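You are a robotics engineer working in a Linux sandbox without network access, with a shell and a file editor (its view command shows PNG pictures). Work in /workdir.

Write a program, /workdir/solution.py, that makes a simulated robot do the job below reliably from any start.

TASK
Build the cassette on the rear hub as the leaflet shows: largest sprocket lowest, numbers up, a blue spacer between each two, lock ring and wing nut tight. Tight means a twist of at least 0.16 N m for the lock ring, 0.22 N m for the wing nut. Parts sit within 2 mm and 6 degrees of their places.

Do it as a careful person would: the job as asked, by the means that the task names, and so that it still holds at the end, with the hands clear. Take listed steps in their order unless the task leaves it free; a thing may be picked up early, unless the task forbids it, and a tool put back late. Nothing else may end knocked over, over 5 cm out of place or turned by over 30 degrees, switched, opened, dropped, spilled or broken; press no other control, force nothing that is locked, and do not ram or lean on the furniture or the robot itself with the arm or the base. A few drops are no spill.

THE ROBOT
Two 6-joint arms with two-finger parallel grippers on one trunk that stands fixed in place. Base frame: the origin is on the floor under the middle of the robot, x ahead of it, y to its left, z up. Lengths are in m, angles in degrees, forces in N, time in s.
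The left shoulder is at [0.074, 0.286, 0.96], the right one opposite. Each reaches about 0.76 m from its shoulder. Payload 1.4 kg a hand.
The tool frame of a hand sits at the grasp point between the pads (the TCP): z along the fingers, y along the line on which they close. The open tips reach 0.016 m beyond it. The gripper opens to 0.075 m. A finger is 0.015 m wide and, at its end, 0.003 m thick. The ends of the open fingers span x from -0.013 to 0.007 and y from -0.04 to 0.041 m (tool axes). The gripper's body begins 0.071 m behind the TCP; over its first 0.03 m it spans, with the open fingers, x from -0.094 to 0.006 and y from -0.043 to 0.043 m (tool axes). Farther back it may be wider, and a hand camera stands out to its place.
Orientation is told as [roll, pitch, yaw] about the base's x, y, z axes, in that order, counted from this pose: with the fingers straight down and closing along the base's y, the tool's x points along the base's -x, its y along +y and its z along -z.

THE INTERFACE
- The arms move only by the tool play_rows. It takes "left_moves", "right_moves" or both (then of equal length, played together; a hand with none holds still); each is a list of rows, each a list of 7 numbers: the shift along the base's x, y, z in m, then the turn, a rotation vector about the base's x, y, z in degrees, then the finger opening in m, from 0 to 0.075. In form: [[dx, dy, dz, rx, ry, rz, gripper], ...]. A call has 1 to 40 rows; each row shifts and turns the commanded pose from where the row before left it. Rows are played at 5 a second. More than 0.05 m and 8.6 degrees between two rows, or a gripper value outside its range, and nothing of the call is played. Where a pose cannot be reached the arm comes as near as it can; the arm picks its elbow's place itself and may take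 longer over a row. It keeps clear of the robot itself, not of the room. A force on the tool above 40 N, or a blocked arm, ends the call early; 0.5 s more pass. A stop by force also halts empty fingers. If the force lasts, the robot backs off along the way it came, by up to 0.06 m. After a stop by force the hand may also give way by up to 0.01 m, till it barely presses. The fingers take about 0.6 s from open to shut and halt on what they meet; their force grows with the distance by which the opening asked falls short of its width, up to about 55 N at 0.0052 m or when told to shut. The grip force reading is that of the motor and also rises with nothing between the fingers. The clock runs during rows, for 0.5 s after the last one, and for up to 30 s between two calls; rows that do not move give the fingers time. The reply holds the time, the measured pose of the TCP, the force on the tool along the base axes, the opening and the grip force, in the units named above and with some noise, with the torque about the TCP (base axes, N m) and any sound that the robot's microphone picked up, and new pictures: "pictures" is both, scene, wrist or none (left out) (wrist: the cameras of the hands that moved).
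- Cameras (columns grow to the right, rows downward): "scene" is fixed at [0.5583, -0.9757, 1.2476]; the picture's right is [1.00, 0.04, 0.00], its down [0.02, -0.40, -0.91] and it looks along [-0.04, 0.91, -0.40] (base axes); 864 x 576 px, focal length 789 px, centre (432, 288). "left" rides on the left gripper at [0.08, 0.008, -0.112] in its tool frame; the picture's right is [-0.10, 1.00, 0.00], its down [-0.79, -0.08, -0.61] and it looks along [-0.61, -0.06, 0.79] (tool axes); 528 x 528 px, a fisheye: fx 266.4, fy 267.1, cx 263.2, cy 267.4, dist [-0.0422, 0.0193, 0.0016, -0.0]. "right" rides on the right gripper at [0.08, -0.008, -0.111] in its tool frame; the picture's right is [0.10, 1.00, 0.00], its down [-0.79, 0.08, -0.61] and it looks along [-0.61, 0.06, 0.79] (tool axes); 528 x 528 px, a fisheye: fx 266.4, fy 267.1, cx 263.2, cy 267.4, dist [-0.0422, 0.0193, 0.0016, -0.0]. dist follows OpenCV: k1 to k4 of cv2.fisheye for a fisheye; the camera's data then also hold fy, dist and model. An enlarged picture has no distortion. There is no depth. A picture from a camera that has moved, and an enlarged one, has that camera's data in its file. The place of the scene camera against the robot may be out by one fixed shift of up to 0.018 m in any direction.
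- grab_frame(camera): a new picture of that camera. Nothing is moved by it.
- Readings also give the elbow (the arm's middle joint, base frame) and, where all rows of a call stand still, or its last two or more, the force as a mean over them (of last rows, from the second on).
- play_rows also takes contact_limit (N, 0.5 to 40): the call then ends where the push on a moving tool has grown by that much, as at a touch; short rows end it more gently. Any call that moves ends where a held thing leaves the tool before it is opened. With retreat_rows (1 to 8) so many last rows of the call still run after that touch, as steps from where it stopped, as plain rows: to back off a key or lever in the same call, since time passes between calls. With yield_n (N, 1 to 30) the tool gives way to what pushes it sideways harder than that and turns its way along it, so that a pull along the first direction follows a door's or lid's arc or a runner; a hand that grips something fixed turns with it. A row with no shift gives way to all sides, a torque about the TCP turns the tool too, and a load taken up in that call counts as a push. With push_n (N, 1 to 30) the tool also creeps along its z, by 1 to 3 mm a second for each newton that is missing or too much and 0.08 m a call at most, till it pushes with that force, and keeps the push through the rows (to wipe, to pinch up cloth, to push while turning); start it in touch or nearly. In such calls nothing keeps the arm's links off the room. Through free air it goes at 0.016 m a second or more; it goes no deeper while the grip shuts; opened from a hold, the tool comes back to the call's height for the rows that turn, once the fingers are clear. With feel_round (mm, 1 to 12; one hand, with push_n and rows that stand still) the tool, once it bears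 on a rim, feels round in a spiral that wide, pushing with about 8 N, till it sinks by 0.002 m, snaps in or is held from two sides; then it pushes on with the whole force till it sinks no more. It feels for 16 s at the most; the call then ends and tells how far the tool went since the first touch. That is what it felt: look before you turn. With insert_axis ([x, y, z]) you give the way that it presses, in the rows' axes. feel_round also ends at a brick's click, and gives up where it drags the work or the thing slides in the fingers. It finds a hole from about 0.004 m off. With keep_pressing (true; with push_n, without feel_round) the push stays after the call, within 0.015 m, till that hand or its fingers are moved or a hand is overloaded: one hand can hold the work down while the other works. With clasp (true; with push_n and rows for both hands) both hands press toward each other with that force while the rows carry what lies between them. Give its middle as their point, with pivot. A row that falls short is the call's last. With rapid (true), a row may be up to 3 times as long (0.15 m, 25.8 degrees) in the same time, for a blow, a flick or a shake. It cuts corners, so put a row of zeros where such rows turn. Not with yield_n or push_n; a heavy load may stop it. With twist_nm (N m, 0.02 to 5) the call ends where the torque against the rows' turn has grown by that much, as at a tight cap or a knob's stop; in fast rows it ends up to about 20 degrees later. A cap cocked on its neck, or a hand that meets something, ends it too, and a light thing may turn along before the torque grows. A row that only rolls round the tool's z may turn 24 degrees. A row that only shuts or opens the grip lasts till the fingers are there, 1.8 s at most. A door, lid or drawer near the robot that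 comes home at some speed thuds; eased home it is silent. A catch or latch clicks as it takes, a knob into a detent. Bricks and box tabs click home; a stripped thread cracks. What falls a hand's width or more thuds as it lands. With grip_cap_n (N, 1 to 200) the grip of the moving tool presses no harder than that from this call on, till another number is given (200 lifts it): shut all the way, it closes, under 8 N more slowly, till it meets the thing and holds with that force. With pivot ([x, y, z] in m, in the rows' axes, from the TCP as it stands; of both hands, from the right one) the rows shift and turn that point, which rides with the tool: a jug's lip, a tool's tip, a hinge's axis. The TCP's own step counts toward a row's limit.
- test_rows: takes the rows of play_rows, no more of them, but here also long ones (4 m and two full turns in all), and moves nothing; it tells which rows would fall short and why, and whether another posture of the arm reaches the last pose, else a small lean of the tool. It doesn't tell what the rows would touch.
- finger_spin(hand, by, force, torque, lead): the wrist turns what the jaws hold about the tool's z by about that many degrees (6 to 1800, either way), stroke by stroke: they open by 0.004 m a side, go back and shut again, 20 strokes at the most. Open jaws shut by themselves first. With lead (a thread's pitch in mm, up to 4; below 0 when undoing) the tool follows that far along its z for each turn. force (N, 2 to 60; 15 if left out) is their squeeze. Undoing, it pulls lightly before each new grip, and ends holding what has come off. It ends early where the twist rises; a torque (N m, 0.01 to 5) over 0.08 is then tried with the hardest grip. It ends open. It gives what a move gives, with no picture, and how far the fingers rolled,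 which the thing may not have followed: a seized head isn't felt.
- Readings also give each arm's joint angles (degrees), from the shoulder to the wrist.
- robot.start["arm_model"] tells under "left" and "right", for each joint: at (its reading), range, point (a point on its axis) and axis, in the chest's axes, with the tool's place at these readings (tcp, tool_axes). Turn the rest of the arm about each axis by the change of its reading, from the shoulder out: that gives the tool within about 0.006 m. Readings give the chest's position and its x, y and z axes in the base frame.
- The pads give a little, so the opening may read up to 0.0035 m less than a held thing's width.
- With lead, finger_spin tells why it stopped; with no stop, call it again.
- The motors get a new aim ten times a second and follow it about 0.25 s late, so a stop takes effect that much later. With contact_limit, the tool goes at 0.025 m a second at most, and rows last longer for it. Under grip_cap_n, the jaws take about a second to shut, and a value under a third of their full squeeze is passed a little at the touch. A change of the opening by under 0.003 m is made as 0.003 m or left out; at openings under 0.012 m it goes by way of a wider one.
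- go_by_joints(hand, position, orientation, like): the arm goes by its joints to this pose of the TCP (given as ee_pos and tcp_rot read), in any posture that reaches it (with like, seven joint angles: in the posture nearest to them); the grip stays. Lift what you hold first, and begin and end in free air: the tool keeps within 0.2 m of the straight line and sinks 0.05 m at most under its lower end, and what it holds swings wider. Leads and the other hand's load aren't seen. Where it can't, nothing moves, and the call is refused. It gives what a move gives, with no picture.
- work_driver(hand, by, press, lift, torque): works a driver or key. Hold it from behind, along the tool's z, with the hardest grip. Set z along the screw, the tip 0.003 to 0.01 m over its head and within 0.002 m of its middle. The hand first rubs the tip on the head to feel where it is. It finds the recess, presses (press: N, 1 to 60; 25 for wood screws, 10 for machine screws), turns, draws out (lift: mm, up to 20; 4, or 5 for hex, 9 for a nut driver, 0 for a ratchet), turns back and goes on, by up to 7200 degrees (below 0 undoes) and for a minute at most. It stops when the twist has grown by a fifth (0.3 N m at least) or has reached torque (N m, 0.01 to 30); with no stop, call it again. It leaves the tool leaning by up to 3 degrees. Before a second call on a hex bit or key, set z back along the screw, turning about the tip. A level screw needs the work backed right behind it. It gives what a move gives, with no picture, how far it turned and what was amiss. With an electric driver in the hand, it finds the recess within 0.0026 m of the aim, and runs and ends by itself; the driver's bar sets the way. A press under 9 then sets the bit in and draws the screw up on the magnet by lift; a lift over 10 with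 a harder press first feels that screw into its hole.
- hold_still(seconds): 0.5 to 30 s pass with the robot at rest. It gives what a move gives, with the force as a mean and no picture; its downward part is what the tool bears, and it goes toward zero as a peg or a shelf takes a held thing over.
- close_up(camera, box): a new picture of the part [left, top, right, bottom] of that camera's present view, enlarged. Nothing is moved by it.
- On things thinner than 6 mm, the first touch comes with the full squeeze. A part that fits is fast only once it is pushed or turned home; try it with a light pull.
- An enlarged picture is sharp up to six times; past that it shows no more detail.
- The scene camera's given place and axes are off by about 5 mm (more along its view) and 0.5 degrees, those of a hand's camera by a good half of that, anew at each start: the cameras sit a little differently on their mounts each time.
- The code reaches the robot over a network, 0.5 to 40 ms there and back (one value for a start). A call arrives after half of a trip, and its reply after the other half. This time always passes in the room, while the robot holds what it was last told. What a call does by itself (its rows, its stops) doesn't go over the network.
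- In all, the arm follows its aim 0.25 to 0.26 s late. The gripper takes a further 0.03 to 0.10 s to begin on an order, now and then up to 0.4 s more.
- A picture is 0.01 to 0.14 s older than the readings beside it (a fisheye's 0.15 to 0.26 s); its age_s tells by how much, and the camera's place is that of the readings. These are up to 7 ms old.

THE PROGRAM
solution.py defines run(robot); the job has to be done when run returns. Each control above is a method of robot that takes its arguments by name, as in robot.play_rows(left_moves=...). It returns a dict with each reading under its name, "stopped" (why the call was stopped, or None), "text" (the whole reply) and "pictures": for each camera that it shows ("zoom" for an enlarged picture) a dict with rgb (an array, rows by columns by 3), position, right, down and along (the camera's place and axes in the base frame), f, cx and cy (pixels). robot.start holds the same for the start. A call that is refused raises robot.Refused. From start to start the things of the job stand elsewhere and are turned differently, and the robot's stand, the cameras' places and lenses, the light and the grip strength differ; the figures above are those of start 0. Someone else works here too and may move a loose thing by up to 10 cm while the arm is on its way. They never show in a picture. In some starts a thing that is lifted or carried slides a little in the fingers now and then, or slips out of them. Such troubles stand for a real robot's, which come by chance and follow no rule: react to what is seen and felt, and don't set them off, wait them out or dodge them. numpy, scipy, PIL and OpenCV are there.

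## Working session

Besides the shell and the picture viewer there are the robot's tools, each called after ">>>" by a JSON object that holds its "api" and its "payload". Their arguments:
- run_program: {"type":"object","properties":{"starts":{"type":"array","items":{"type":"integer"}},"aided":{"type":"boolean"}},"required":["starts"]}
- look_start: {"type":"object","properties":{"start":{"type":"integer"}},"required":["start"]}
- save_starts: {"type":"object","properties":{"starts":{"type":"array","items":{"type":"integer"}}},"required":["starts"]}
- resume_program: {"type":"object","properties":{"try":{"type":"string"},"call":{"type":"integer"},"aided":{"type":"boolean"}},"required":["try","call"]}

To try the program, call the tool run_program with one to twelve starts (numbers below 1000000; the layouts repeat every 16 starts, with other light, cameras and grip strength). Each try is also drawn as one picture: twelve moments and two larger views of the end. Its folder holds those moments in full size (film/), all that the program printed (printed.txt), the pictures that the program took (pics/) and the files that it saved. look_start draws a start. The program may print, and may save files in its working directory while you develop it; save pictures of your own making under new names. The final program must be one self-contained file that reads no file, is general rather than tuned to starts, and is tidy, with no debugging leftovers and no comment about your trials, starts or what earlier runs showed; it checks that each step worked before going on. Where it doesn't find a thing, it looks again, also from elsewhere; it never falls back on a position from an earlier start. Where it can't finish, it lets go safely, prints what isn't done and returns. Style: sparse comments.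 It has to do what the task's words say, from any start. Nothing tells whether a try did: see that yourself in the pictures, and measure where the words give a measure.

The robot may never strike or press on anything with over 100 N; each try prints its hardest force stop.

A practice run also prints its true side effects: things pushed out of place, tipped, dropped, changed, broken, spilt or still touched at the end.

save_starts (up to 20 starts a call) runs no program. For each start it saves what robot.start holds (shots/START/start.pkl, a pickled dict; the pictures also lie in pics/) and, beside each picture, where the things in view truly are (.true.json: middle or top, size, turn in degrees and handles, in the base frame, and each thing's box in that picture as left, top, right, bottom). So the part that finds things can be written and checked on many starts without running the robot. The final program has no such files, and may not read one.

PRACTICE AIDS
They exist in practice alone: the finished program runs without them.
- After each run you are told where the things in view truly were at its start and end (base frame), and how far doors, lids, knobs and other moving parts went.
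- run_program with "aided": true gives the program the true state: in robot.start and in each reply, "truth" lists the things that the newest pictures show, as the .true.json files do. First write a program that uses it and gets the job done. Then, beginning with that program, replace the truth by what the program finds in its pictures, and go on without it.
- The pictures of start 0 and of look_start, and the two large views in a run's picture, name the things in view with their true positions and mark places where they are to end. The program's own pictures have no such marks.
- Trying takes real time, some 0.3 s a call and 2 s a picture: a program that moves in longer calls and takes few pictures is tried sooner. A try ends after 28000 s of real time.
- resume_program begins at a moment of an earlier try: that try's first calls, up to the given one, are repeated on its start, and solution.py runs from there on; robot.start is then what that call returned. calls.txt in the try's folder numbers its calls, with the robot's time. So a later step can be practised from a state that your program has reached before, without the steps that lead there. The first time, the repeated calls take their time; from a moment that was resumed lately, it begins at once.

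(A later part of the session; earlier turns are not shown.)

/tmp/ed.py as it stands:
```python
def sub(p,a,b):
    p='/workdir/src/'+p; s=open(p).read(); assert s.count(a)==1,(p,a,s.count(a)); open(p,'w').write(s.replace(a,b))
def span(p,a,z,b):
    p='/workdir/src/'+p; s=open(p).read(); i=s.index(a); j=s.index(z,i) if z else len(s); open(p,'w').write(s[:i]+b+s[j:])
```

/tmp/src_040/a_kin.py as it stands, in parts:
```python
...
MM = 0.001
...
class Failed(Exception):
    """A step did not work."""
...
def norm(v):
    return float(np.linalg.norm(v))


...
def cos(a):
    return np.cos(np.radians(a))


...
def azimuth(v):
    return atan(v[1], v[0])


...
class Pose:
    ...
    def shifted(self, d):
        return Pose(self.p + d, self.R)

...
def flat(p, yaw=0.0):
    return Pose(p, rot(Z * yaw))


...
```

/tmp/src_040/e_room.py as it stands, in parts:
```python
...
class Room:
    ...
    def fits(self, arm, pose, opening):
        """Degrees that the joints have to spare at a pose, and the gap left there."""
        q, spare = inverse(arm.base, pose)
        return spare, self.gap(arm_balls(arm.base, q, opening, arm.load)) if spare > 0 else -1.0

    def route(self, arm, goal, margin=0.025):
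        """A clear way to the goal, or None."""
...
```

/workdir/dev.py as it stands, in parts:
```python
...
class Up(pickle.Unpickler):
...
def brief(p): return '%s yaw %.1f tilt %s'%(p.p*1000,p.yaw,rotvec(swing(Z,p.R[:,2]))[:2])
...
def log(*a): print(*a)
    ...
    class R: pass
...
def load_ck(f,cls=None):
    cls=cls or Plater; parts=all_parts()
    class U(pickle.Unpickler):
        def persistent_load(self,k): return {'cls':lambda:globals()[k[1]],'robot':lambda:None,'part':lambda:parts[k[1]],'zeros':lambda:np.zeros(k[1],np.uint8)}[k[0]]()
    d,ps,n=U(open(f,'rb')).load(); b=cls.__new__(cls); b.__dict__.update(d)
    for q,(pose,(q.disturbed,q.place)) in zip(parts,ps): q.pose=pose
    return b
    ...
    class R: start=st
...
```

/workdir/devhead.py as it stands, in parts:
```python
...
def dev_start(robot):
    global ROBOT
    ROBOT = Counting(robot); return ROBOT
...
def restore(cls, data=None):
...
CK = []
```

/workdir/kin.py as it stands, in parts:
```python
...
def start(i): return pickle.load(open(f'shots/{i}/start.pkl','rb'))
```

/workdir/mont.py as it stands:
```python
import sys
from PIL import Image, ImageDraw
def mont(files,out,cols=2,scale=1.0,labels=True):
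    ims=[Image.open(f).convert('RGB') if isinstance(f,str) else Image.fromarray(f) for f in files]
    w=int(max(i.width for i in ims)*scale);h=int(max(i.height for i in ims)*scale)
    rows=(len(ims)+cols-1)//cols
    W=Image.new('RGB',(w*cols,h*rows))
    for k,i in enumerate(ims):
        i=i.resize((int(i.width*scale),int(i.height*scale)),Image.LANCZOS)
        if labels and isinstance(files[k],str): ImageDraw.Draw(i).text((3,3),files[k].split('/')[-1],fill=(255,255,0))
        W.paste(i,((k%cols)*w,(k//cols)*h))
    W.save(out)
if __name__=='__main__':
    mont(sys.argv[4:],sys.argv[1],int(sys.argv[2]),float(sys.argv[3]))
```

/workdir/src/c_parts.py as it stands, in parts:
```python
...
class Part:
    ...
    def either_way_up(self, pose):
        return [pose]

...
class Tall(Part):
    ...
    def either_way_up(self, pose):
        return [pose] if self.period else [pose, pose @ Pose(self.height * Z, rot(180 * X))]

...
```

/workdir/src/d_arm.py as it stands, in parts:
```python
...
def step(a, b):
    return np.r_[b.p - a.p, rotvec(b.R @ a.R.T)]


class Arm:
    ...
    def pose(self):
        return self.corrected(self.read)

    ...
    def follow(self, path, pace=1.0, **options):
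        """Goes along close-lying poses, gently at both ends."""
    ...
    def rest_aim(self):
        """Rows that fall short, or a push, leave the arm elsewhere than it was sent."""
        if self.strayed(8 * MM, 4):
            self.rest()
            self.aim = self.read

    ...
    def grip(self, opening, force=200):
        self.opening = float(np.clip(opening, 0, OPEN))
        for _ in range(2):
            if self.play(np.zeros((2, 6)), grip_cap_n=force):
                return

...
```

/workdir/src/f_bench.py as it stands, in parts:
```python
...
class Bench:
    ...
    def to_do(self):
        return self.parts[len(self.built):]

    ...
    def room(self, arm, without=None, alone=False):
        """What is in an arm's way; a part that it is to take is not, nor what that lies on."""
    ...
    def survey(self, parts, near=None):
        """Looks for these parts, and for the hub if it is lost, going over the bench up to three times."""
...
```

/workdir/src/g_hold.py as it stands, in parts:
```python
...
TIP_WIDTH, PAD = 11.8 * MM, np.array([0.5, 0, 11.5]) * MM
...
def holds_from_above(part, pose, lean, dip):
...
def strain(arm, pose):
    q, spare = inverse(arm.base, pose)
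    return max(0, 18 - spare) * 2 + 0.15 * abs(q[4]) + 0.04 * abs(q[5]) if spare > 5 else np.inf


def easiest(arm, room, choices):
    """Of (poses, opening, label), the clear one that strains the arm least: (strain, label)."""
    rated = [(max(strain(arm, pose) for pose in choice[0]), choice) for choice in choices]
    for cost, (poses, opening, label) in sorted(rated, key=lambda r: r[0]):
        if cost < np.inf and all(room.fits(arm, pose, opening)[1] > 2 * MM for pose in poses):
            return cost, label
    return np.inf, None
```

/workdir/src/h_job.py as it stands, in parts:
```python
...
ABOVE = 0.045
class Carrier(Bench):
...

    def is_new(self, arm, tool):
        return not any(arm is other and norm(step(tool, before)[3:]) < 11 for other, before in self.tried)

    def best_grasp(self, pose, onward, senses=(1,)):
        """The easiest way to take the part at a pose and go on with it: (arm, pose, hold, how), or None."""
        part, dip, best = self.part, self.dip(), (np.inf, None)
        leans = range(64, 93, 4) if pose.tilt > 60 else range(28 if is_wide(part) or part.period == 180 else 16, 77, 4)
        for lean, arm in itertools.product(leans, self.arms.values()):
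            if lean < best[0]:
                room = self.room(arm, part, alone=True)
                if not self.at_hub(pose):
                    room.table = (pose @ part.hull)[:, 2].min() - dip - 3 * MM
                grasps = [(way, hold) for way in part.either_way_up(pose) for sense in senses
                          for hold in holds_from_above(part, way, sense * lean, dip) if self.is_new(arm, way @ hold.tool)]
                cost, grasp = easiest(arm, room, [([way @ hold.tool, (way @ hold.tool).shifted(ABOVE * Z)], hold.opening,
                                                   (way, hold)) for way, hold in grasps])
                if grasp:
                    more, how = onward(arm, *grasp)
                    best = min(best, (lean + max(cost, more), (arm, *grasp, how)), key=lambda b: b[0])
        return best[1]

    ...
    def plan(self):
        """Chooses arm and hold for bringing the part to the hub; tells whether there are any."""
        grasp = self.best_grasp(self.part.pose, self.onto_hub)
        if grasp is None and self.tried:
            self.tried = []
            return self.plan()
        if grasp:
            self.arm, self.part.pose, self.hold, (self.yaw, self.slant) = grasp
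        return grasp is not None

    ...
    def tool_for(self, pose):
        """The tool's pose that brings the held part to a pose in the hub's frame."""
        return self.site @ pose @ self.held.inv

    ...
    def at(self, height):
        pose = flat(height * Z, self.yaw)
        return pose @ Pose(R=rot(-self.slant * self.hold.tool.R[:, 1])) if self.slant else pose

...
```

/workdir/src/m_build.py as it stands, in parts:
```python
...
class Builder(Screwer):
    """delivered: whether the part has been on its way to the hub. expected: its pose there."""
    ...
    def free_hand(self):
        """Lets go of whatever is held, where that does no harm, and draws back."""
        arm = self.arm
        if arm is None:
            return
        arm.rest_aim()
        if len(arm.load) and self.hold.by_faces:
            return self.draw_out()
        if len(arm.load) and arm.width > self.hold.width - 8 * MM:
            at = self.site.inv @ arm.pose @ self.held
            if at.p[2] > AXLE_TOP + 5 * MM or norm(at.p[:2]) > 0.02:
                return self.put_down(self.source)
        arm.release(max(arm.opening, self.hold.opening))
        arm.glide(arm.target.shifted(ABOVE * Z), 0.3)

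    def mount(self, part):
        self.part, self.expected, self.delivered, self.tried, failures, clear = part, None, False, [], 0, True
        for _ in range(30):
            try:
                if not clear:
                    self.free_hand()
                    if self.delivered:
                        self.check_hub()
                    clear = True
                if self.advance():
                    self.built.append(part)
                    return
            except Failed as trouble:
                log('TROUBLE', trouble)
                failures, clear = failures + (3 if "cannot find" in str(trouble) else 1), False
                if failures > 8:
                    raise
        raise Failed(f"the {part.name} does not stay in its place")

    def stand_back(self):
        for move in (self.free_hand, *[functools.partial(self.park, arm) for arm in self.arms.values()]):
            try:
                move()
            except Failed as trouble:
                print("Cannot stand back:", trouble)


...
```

View /workdir/runs/045_start344/film.png

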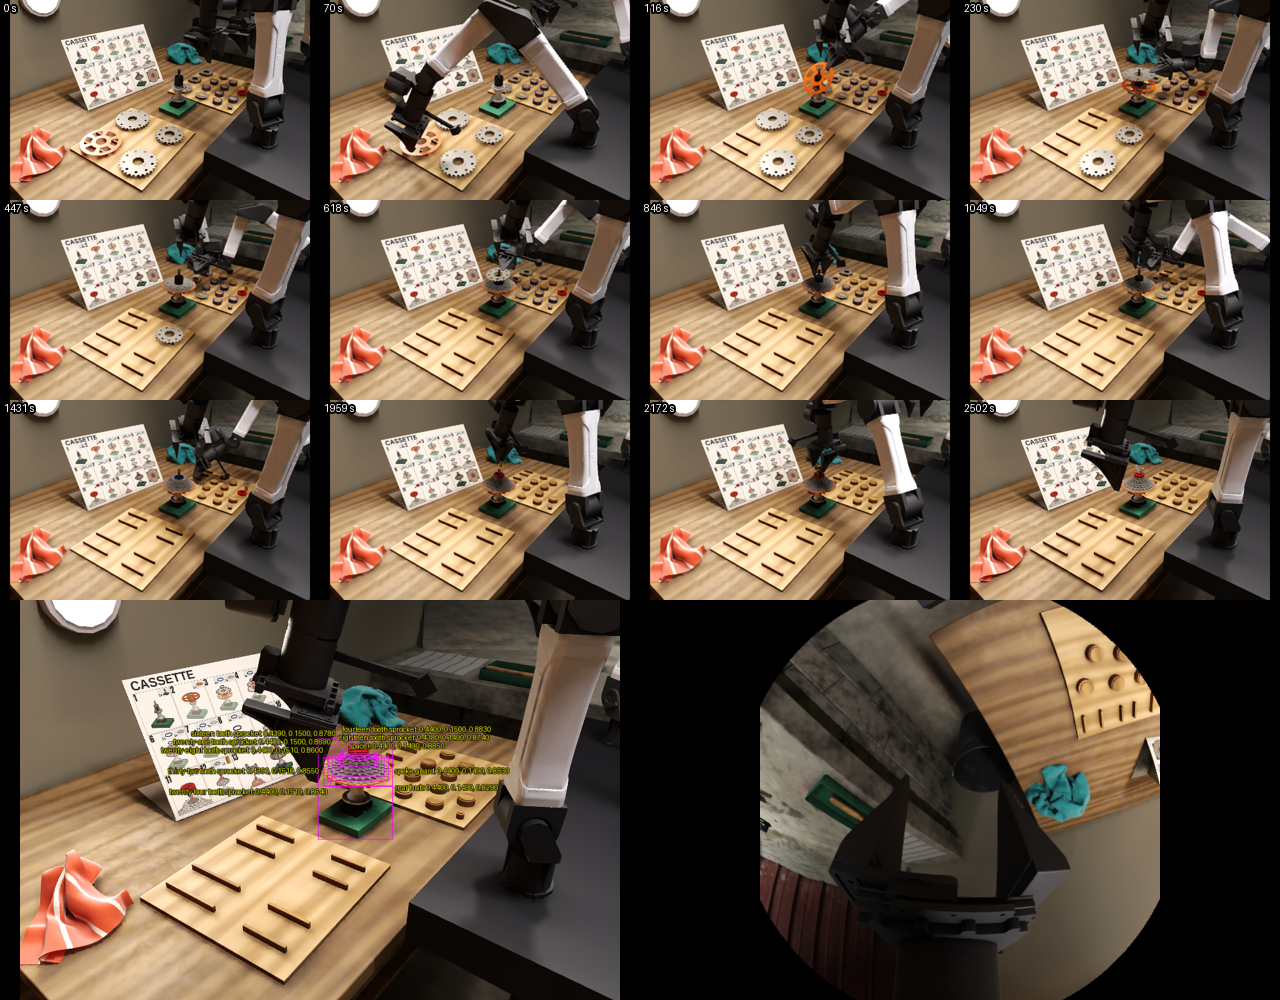

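```bash
cd /workdir && cat > /tmp/f.py <<'EOF'
exec(open('/workdir/ed.py').read())
span('g_hold.py', 'def easiest', None, '''def easiest(arm, room, choices, dislike=lambda poses: 0):
    """Of (poses, opening, label), the clear one that strains the arm least: (strain, label)."""
    rated = [(max(strain(arm, pose) for pose in choice[0]) + dislike(choice[0]), choice) for choice in choices]
    for cost, (poses, opening, label) in sorted(rated, key=lambda r: r[0]):
        if cost < np.inf and all(room.fits(arm, pose, opening)[1] > 2 * MM for pose in poses):
            return cost, label
    return np.inf, None
''')
span('h_job.py', '    def is_new', '    def best_grasp', '''    def dislike(self, arm, poses):
        """Counts against a grasp each one that failed with the fingers in the same places, or the hand turned the same way."""
        tool, cost = poses[0], 0
        for other, before in self.tried:
            cost += 25 * (abs(tool.R[:, 1] @ before.R[:, 1]) > cos(35) and norm((tool @ PAD - before @ PAD)[:2]) < 0.02)
            cost += 40 * (arm is other and norm(step(tool, before)[3:]) < 11)
        return cost

''')
sub('h_job.py', '''                grasps = [(way, hold) for way in part.either_way_up(pose) for sense in senses
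                          for hold in holds_from_above(part, way, sense * lean, dip) if self.is_new(arm, way @ hold.tool)]
                cost, grasp = easiest(arm, room, [([way @ hold.tool, (way @ hold.tool).shifted(ABOVE * Z)], hold.opening,
                                                   (way, hold)) for way, hold in grasps])
''', '''                grasps = [([way @ hold.tool, (way @ hold.tool).shifted(ABOVE * Z)], hold.opening, (way, hold))
                          for way in part.either_way_up(pose) for sense in senses
                          for hold in holds_from_above(part, way, sense * lean, dip)]
                cost, grasp = easiest(arm, room, grasps, functools.partial(self.dislike, arm))
''')
sub('h_job.py', '''        if grasp is None and self.tried:
            self.tried = []
            return self.plan()
''', '')
sub('m_build.py', '''        arm.rest_aim()
        if len(arm.load) and self.hold.by_faces:''', '''        arm.rest_aim()
        if len(arm.load):
            self.last_seen = arm.pose.p
        if len(arm.load) and self.hold.by_faces:''')
sub('m_build.py', 'if failures > 8:', 'if failures > 11:')
EOF
python3 - < /tmp/f.py
cat > exp/e23.py <<'EOF'
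class Dropper(Builder):
    dropped = None
    def bring(self):
        if self.dropped is not self.part:
            self.dropped = self.part
            arm = self.arm; arm.rest_aim()
            way = self.room(arm).route(arm, self.tool_for(self.at(ABOVE)))
            if way is not None:
                k = max(2, int(len(way) * self.rng.uniform(0.15, 0.85)))
                arm.follow(way[:k]); log('DROP', self.part.name, k, len(way), brief(arm.pose @ self.held))
                arm.grip(self.hold.opening + 0.012); arm.grip(0.004)
                raise Failed('dropped')
        Builder.bring(self)
    def screw(self, pose):
        self.part.seat = pose.p[2]
        return pose
def run(robot):
    robot=dev_start(robot); b=restore(Dropper) if CK else Dropper(robot)
    b.rng = np.random.default_rng(int(abs(robot.start['left_ee_pos'][0] * 1e4 + robot.start['right_ee_pos'][1] * 7e4)))
    try:
        if b.hub is None: b.survey(b.parts)
        y = b.hub.p[1]; x = b.hub.p[0]
        mode = 'A' if x > .52 and y < .1 else 'B' if y > .125 and x < .47 else 'C'
        order = dict(A=[0, 1, 3], B=[9, 2, 13, 15], C=[16, 17, 18, 19])[mode]
        log('MODE', mode)
        chosen = [b.parts[k] for k in order]
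        z = -38 * MM
        for p in chosen:
            if mode != 'C': p.seat = z; z += p.height
        b.parts = chosen + [p for p in b.parts if p not in chosen]
        for p in chosen:
            try: b.mount(p)
            except Failed as t:
                log('GAVE UP', p.name, t); b.free_hand(); b.parts.remove(p); b.parts.append(p)
                if mode == 'C' and p.name == 'sleeve': b.parts[len(b.built)].seat = -8.5 * MM
                for q in chosen[chosen.index(p) + 1:]:
                    if mode != 'C': q.seat -= p.height
                p.pose = flat([2, 2, 0.7])
            if robot.clock > 1000: break
    except Exception: log(traceback.format_exc())
    log('RESULT',len(b.built))
    b.stand_back()
EOF
./mk.sh exp/e23.py; python3 - <<'EOF'
import sys; sys.path.insert(0,'/workdir')
EOF
sed -n 1,60p dev.py | cut -c1-200
```

```text
"""offline helpers"""
import os,glob,json,pickle,sys,time
import numpy as np, cv2
from PIL import Image
_src=''.join(open(f).read() for f in sorted(glob.glob('/workdir/src/[a-x]_*.py')))
exec(compile(_src,'solution_src','exec'))
from mont import mont
np.set_printoptions(precision=2,suppress=True,linewidth=170)
def loadpic(n):
    n=n.replace('.png','')
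    c=pickle.load(open(n+'.pkl','rb')) if os.path.exists(n+'.pkl') else json.load(open(n+'.json'))
    c['rgb']=np.array(Image.open(n+'.png').convert('RGB')); return c
def loadview(n):
    c=loadpic(n); return View(c,camera_pose(c))
def overlay(view,items,k=2,gamma=1.0,crop=None):
    im=(255*(view.rgb/255.)**gamma).astype(np.uint8)
    im=cv2.resize(im,None,fx=k,fy=k,interpolation=cv2.INTER_CUBIC); al=[]
    for it in items:
        shape,pose=it[:2]; others=it[2] if len(it)>2 else ()
        _,px,n,o=shape.edges(view,pose,others); al.append(px)
        for p,oo in zip(px,o):
            cv2.circle(im,tuple(int(round(x*16)) for x in (p+0.5)*k-0.5),12,(255,0,0) if oo else (0,200,0),-1,cv2.LINE_AA,4)
    if crop and len(np.vstack(al)):
        px=np.vstack(al)*k; c=(px.max(0)+px.min(0))/2; h=np.ptp(px,axis=0).max()*0.58+6
        M=np.array([[crop/2/h,0,crop/2-c[0]*crop/2/h],[0,crop/2/h,crop/2-c[1]*crop/2/h]])
        im=cv2.warpAffine(im,M,(crop,crop),flags=cv2.INTER_AREA)
    return im
def truth(i):
    T={}
    for c in ['scene','left','right']:
        for t in json.load(open(f'/workdir/shots/{i}/pics/000_{c}.true.json'))['things']:
            T[(t['name'],tuple(t['centre']))]=t
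    return list(T.values())
def groups(items,sh,span=5,rq=0.5):
    """items: (view,pose[,others]); prints radial/height residual for each circle or silhouette of the model"""
    G={}
    for it in items:
        v,pose=it[:2]
        P,px,n,o=sh.edges(v,pose,it[2] if len(it)>2 else ())
        off,st=edge_peaks(cv2.GaussianBlur(v.rgb.astype(np.float32),(0,0),0.8),px,n,span)
        b=(st/(1+(off/(.7*span))**2)**2).argmax(1); r=np.arange(len(P)); m=off[r,b]; s=st[r,b]
        gr,gz=[((v.project(pose@(P+MM*d))-px)*n).sum(1) for d in (unit(P*[1,1,0]),Z)]
        lv=np.array(sorted({round(x*1000,2) for bb in sh.bodies if hasattr(bb,'low') for x in (bb.low,bb.high)}))
        for p,*row in zip(P*1000,gr,gz,m,s):
            z=round(p[2],2) if len(lv) and abs(lv-p[2]).min()<1e-3 else 999
            G.setdefault((z,round(np.hypot(*p[:2])/rq)*rq),[]).append(row)
    for k in sorted(G):
        A=np.array(G[k]); ok=A[:,3]>.3
        if len(A)<15*len(items)/4 : continue
        if ok.sum()<10: print(k,'n',len(A),'not seen'); continue
        B=A[ok]; w=np.ones(len(B))
        for _ in range(10):
            x=np.linalg.solve((B[:,:2].T*w)@B[:,:2]+np.eye(2)*3,(B[:,:2].T*w)@B[:,2]); e=B[:,2]-B[:,:2]@x; w=1/(1+(e/.8)**2)**2
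        print(k,'n',len(A),'seen %.2f'%(np.sum(abs(e)<1)/len(A)),'dr %.2f dz %.2f'%tuple(x))
class Up(pickle.Unpickler):
    def persistent_load(self,k): return globals()[k[1]] if k[0]=='cls' else k[1]
def records(run):
    u=Up(open(run+'/rec.pkl','rb')); out=[]
    while True:
        try: out.append(u.load())
```

```bash
cd /workdir && sed -n 60,120p dev.py | grep -n "def " | cut -c1-150; ls runs/045_start341/*p19*; cat > /tmp/f.py <<'EOF'
from dev import *
import glob,time
b=load_ck(glob.glob('/workdir/runs/045_start341/ck_*_p19.pkl')[0],Builder)
b.part=b.to_do[0]; b.tried=[]
print(b.part.name,b.part.pose.p*1000,b.part.pose.tilt)
for b.give in (0,.006,.014):
    t=time.time(); r=b.plan(); print(b.give,r,time.time()-t, b.arm.name, b.yaw)
b=load_ck(glob.glob('/workdir/runs/045_start344/ck_*_p15.pkl')[0],Builder)
b.part=b.to_do[0]; b.tried=[]
for k in range(6):
    t=time.time(); r=b.plan(); T=b.grasp(); b.tried.append((b.arm,T)); print(r,'%.1f'%(time.time()-t), b.arm.name, b.yaw, azimuth(T.R[:,1]), np.degrees(np.arccos(-T.R[2,2])))
EOF
python3 - < /tmp/f.py
```

```text
3:def fat(run,d):
5:def brief(p): return '%s yaw %.1f tilt %s'%(p.p*1000,p.yaw,rotvec(swing(Z,p.R[:,2]))[:2])
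6:def picfiles(run): return sorted((f for f in glob.glob(run+'/pics/*_zoom.png') if not os.path.basename(f).startswith('000_')),key=lambda f:int(os.pa
7:def cells014(st):
15:def log(*a): print(*a)
16:def record(*a,**k): pass
17:def offline(run,cls=None,name='state.pkl'):
26:def rehome(v,hub):
28:def polarity(items,sh,span=3):
42:def pics(run,ks,S=500,g=.6,cols=3,flip=True):
48:def pairs(run,ks,where='seated'):
56:def load_ck(f,cls=None):
59:        def persistent_load(self,k): return {'cls':lambda:globals()[k[1]],'robot':lambda:None,'part':lambda:parts[k[1]],'zeros':lambda:np.zeros(k[1
runs/045_start341/ck_1550_p19.pkl
wing nut [ 310.25 -237.68  745.29] 90.06591361703194
0 False 0.024411439895629883 left 120
0.006 False 0.020409822463989258 left 120
0.014 True 0.02088451385498047 right 230Traceback (most recent call last):
  File "<stdin>", line 11, in <module>
  File "solution_src", line 1357, in plan
  File "solution_src", line 1330, in best_grasp
  File "solution_src", line 1029, in room
AttributeError: 'Builder' object has no attribute 'give'
```

```bash
cd /workdir && cat > /tmp/f.py <<'EOF'
from dev import *
import glob,time
b=load_ck(glob.glob('/workdir/runs/045_start344/ck_*_p15.pkl')[0],Builder); b.give=0
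b.part=b.to_do[0]; b.tried=[]
for k in range(6):
    t=time.time(); r=b.plan(); T=b.grasp(); b.tried.append((b.arm,T)); print(r,'%.1f'%(time.time()-t), b.arm.name, b.yaw, azimuth(T.R[:,1]), np.degrees(np.arccos(-T.R[2,2])))
EOF
python3 - < /tmp/f.py
```

```text
True 0.1 right 160.0 109.98823076379311 47.58793360738868
True 0.2 left 160.0 29.985192131472484 52.35416292897479
True 0.2 right 200.0 69.98688242363046 43.96343060725055
True 0.2 right 120.0 149.9870087537873 43.40624086679985
True 0.3 right 80.0 169.985953478923 39.420233853221816
True 0.3 right 240.0 29.985192131472484 40.354985383720454
```

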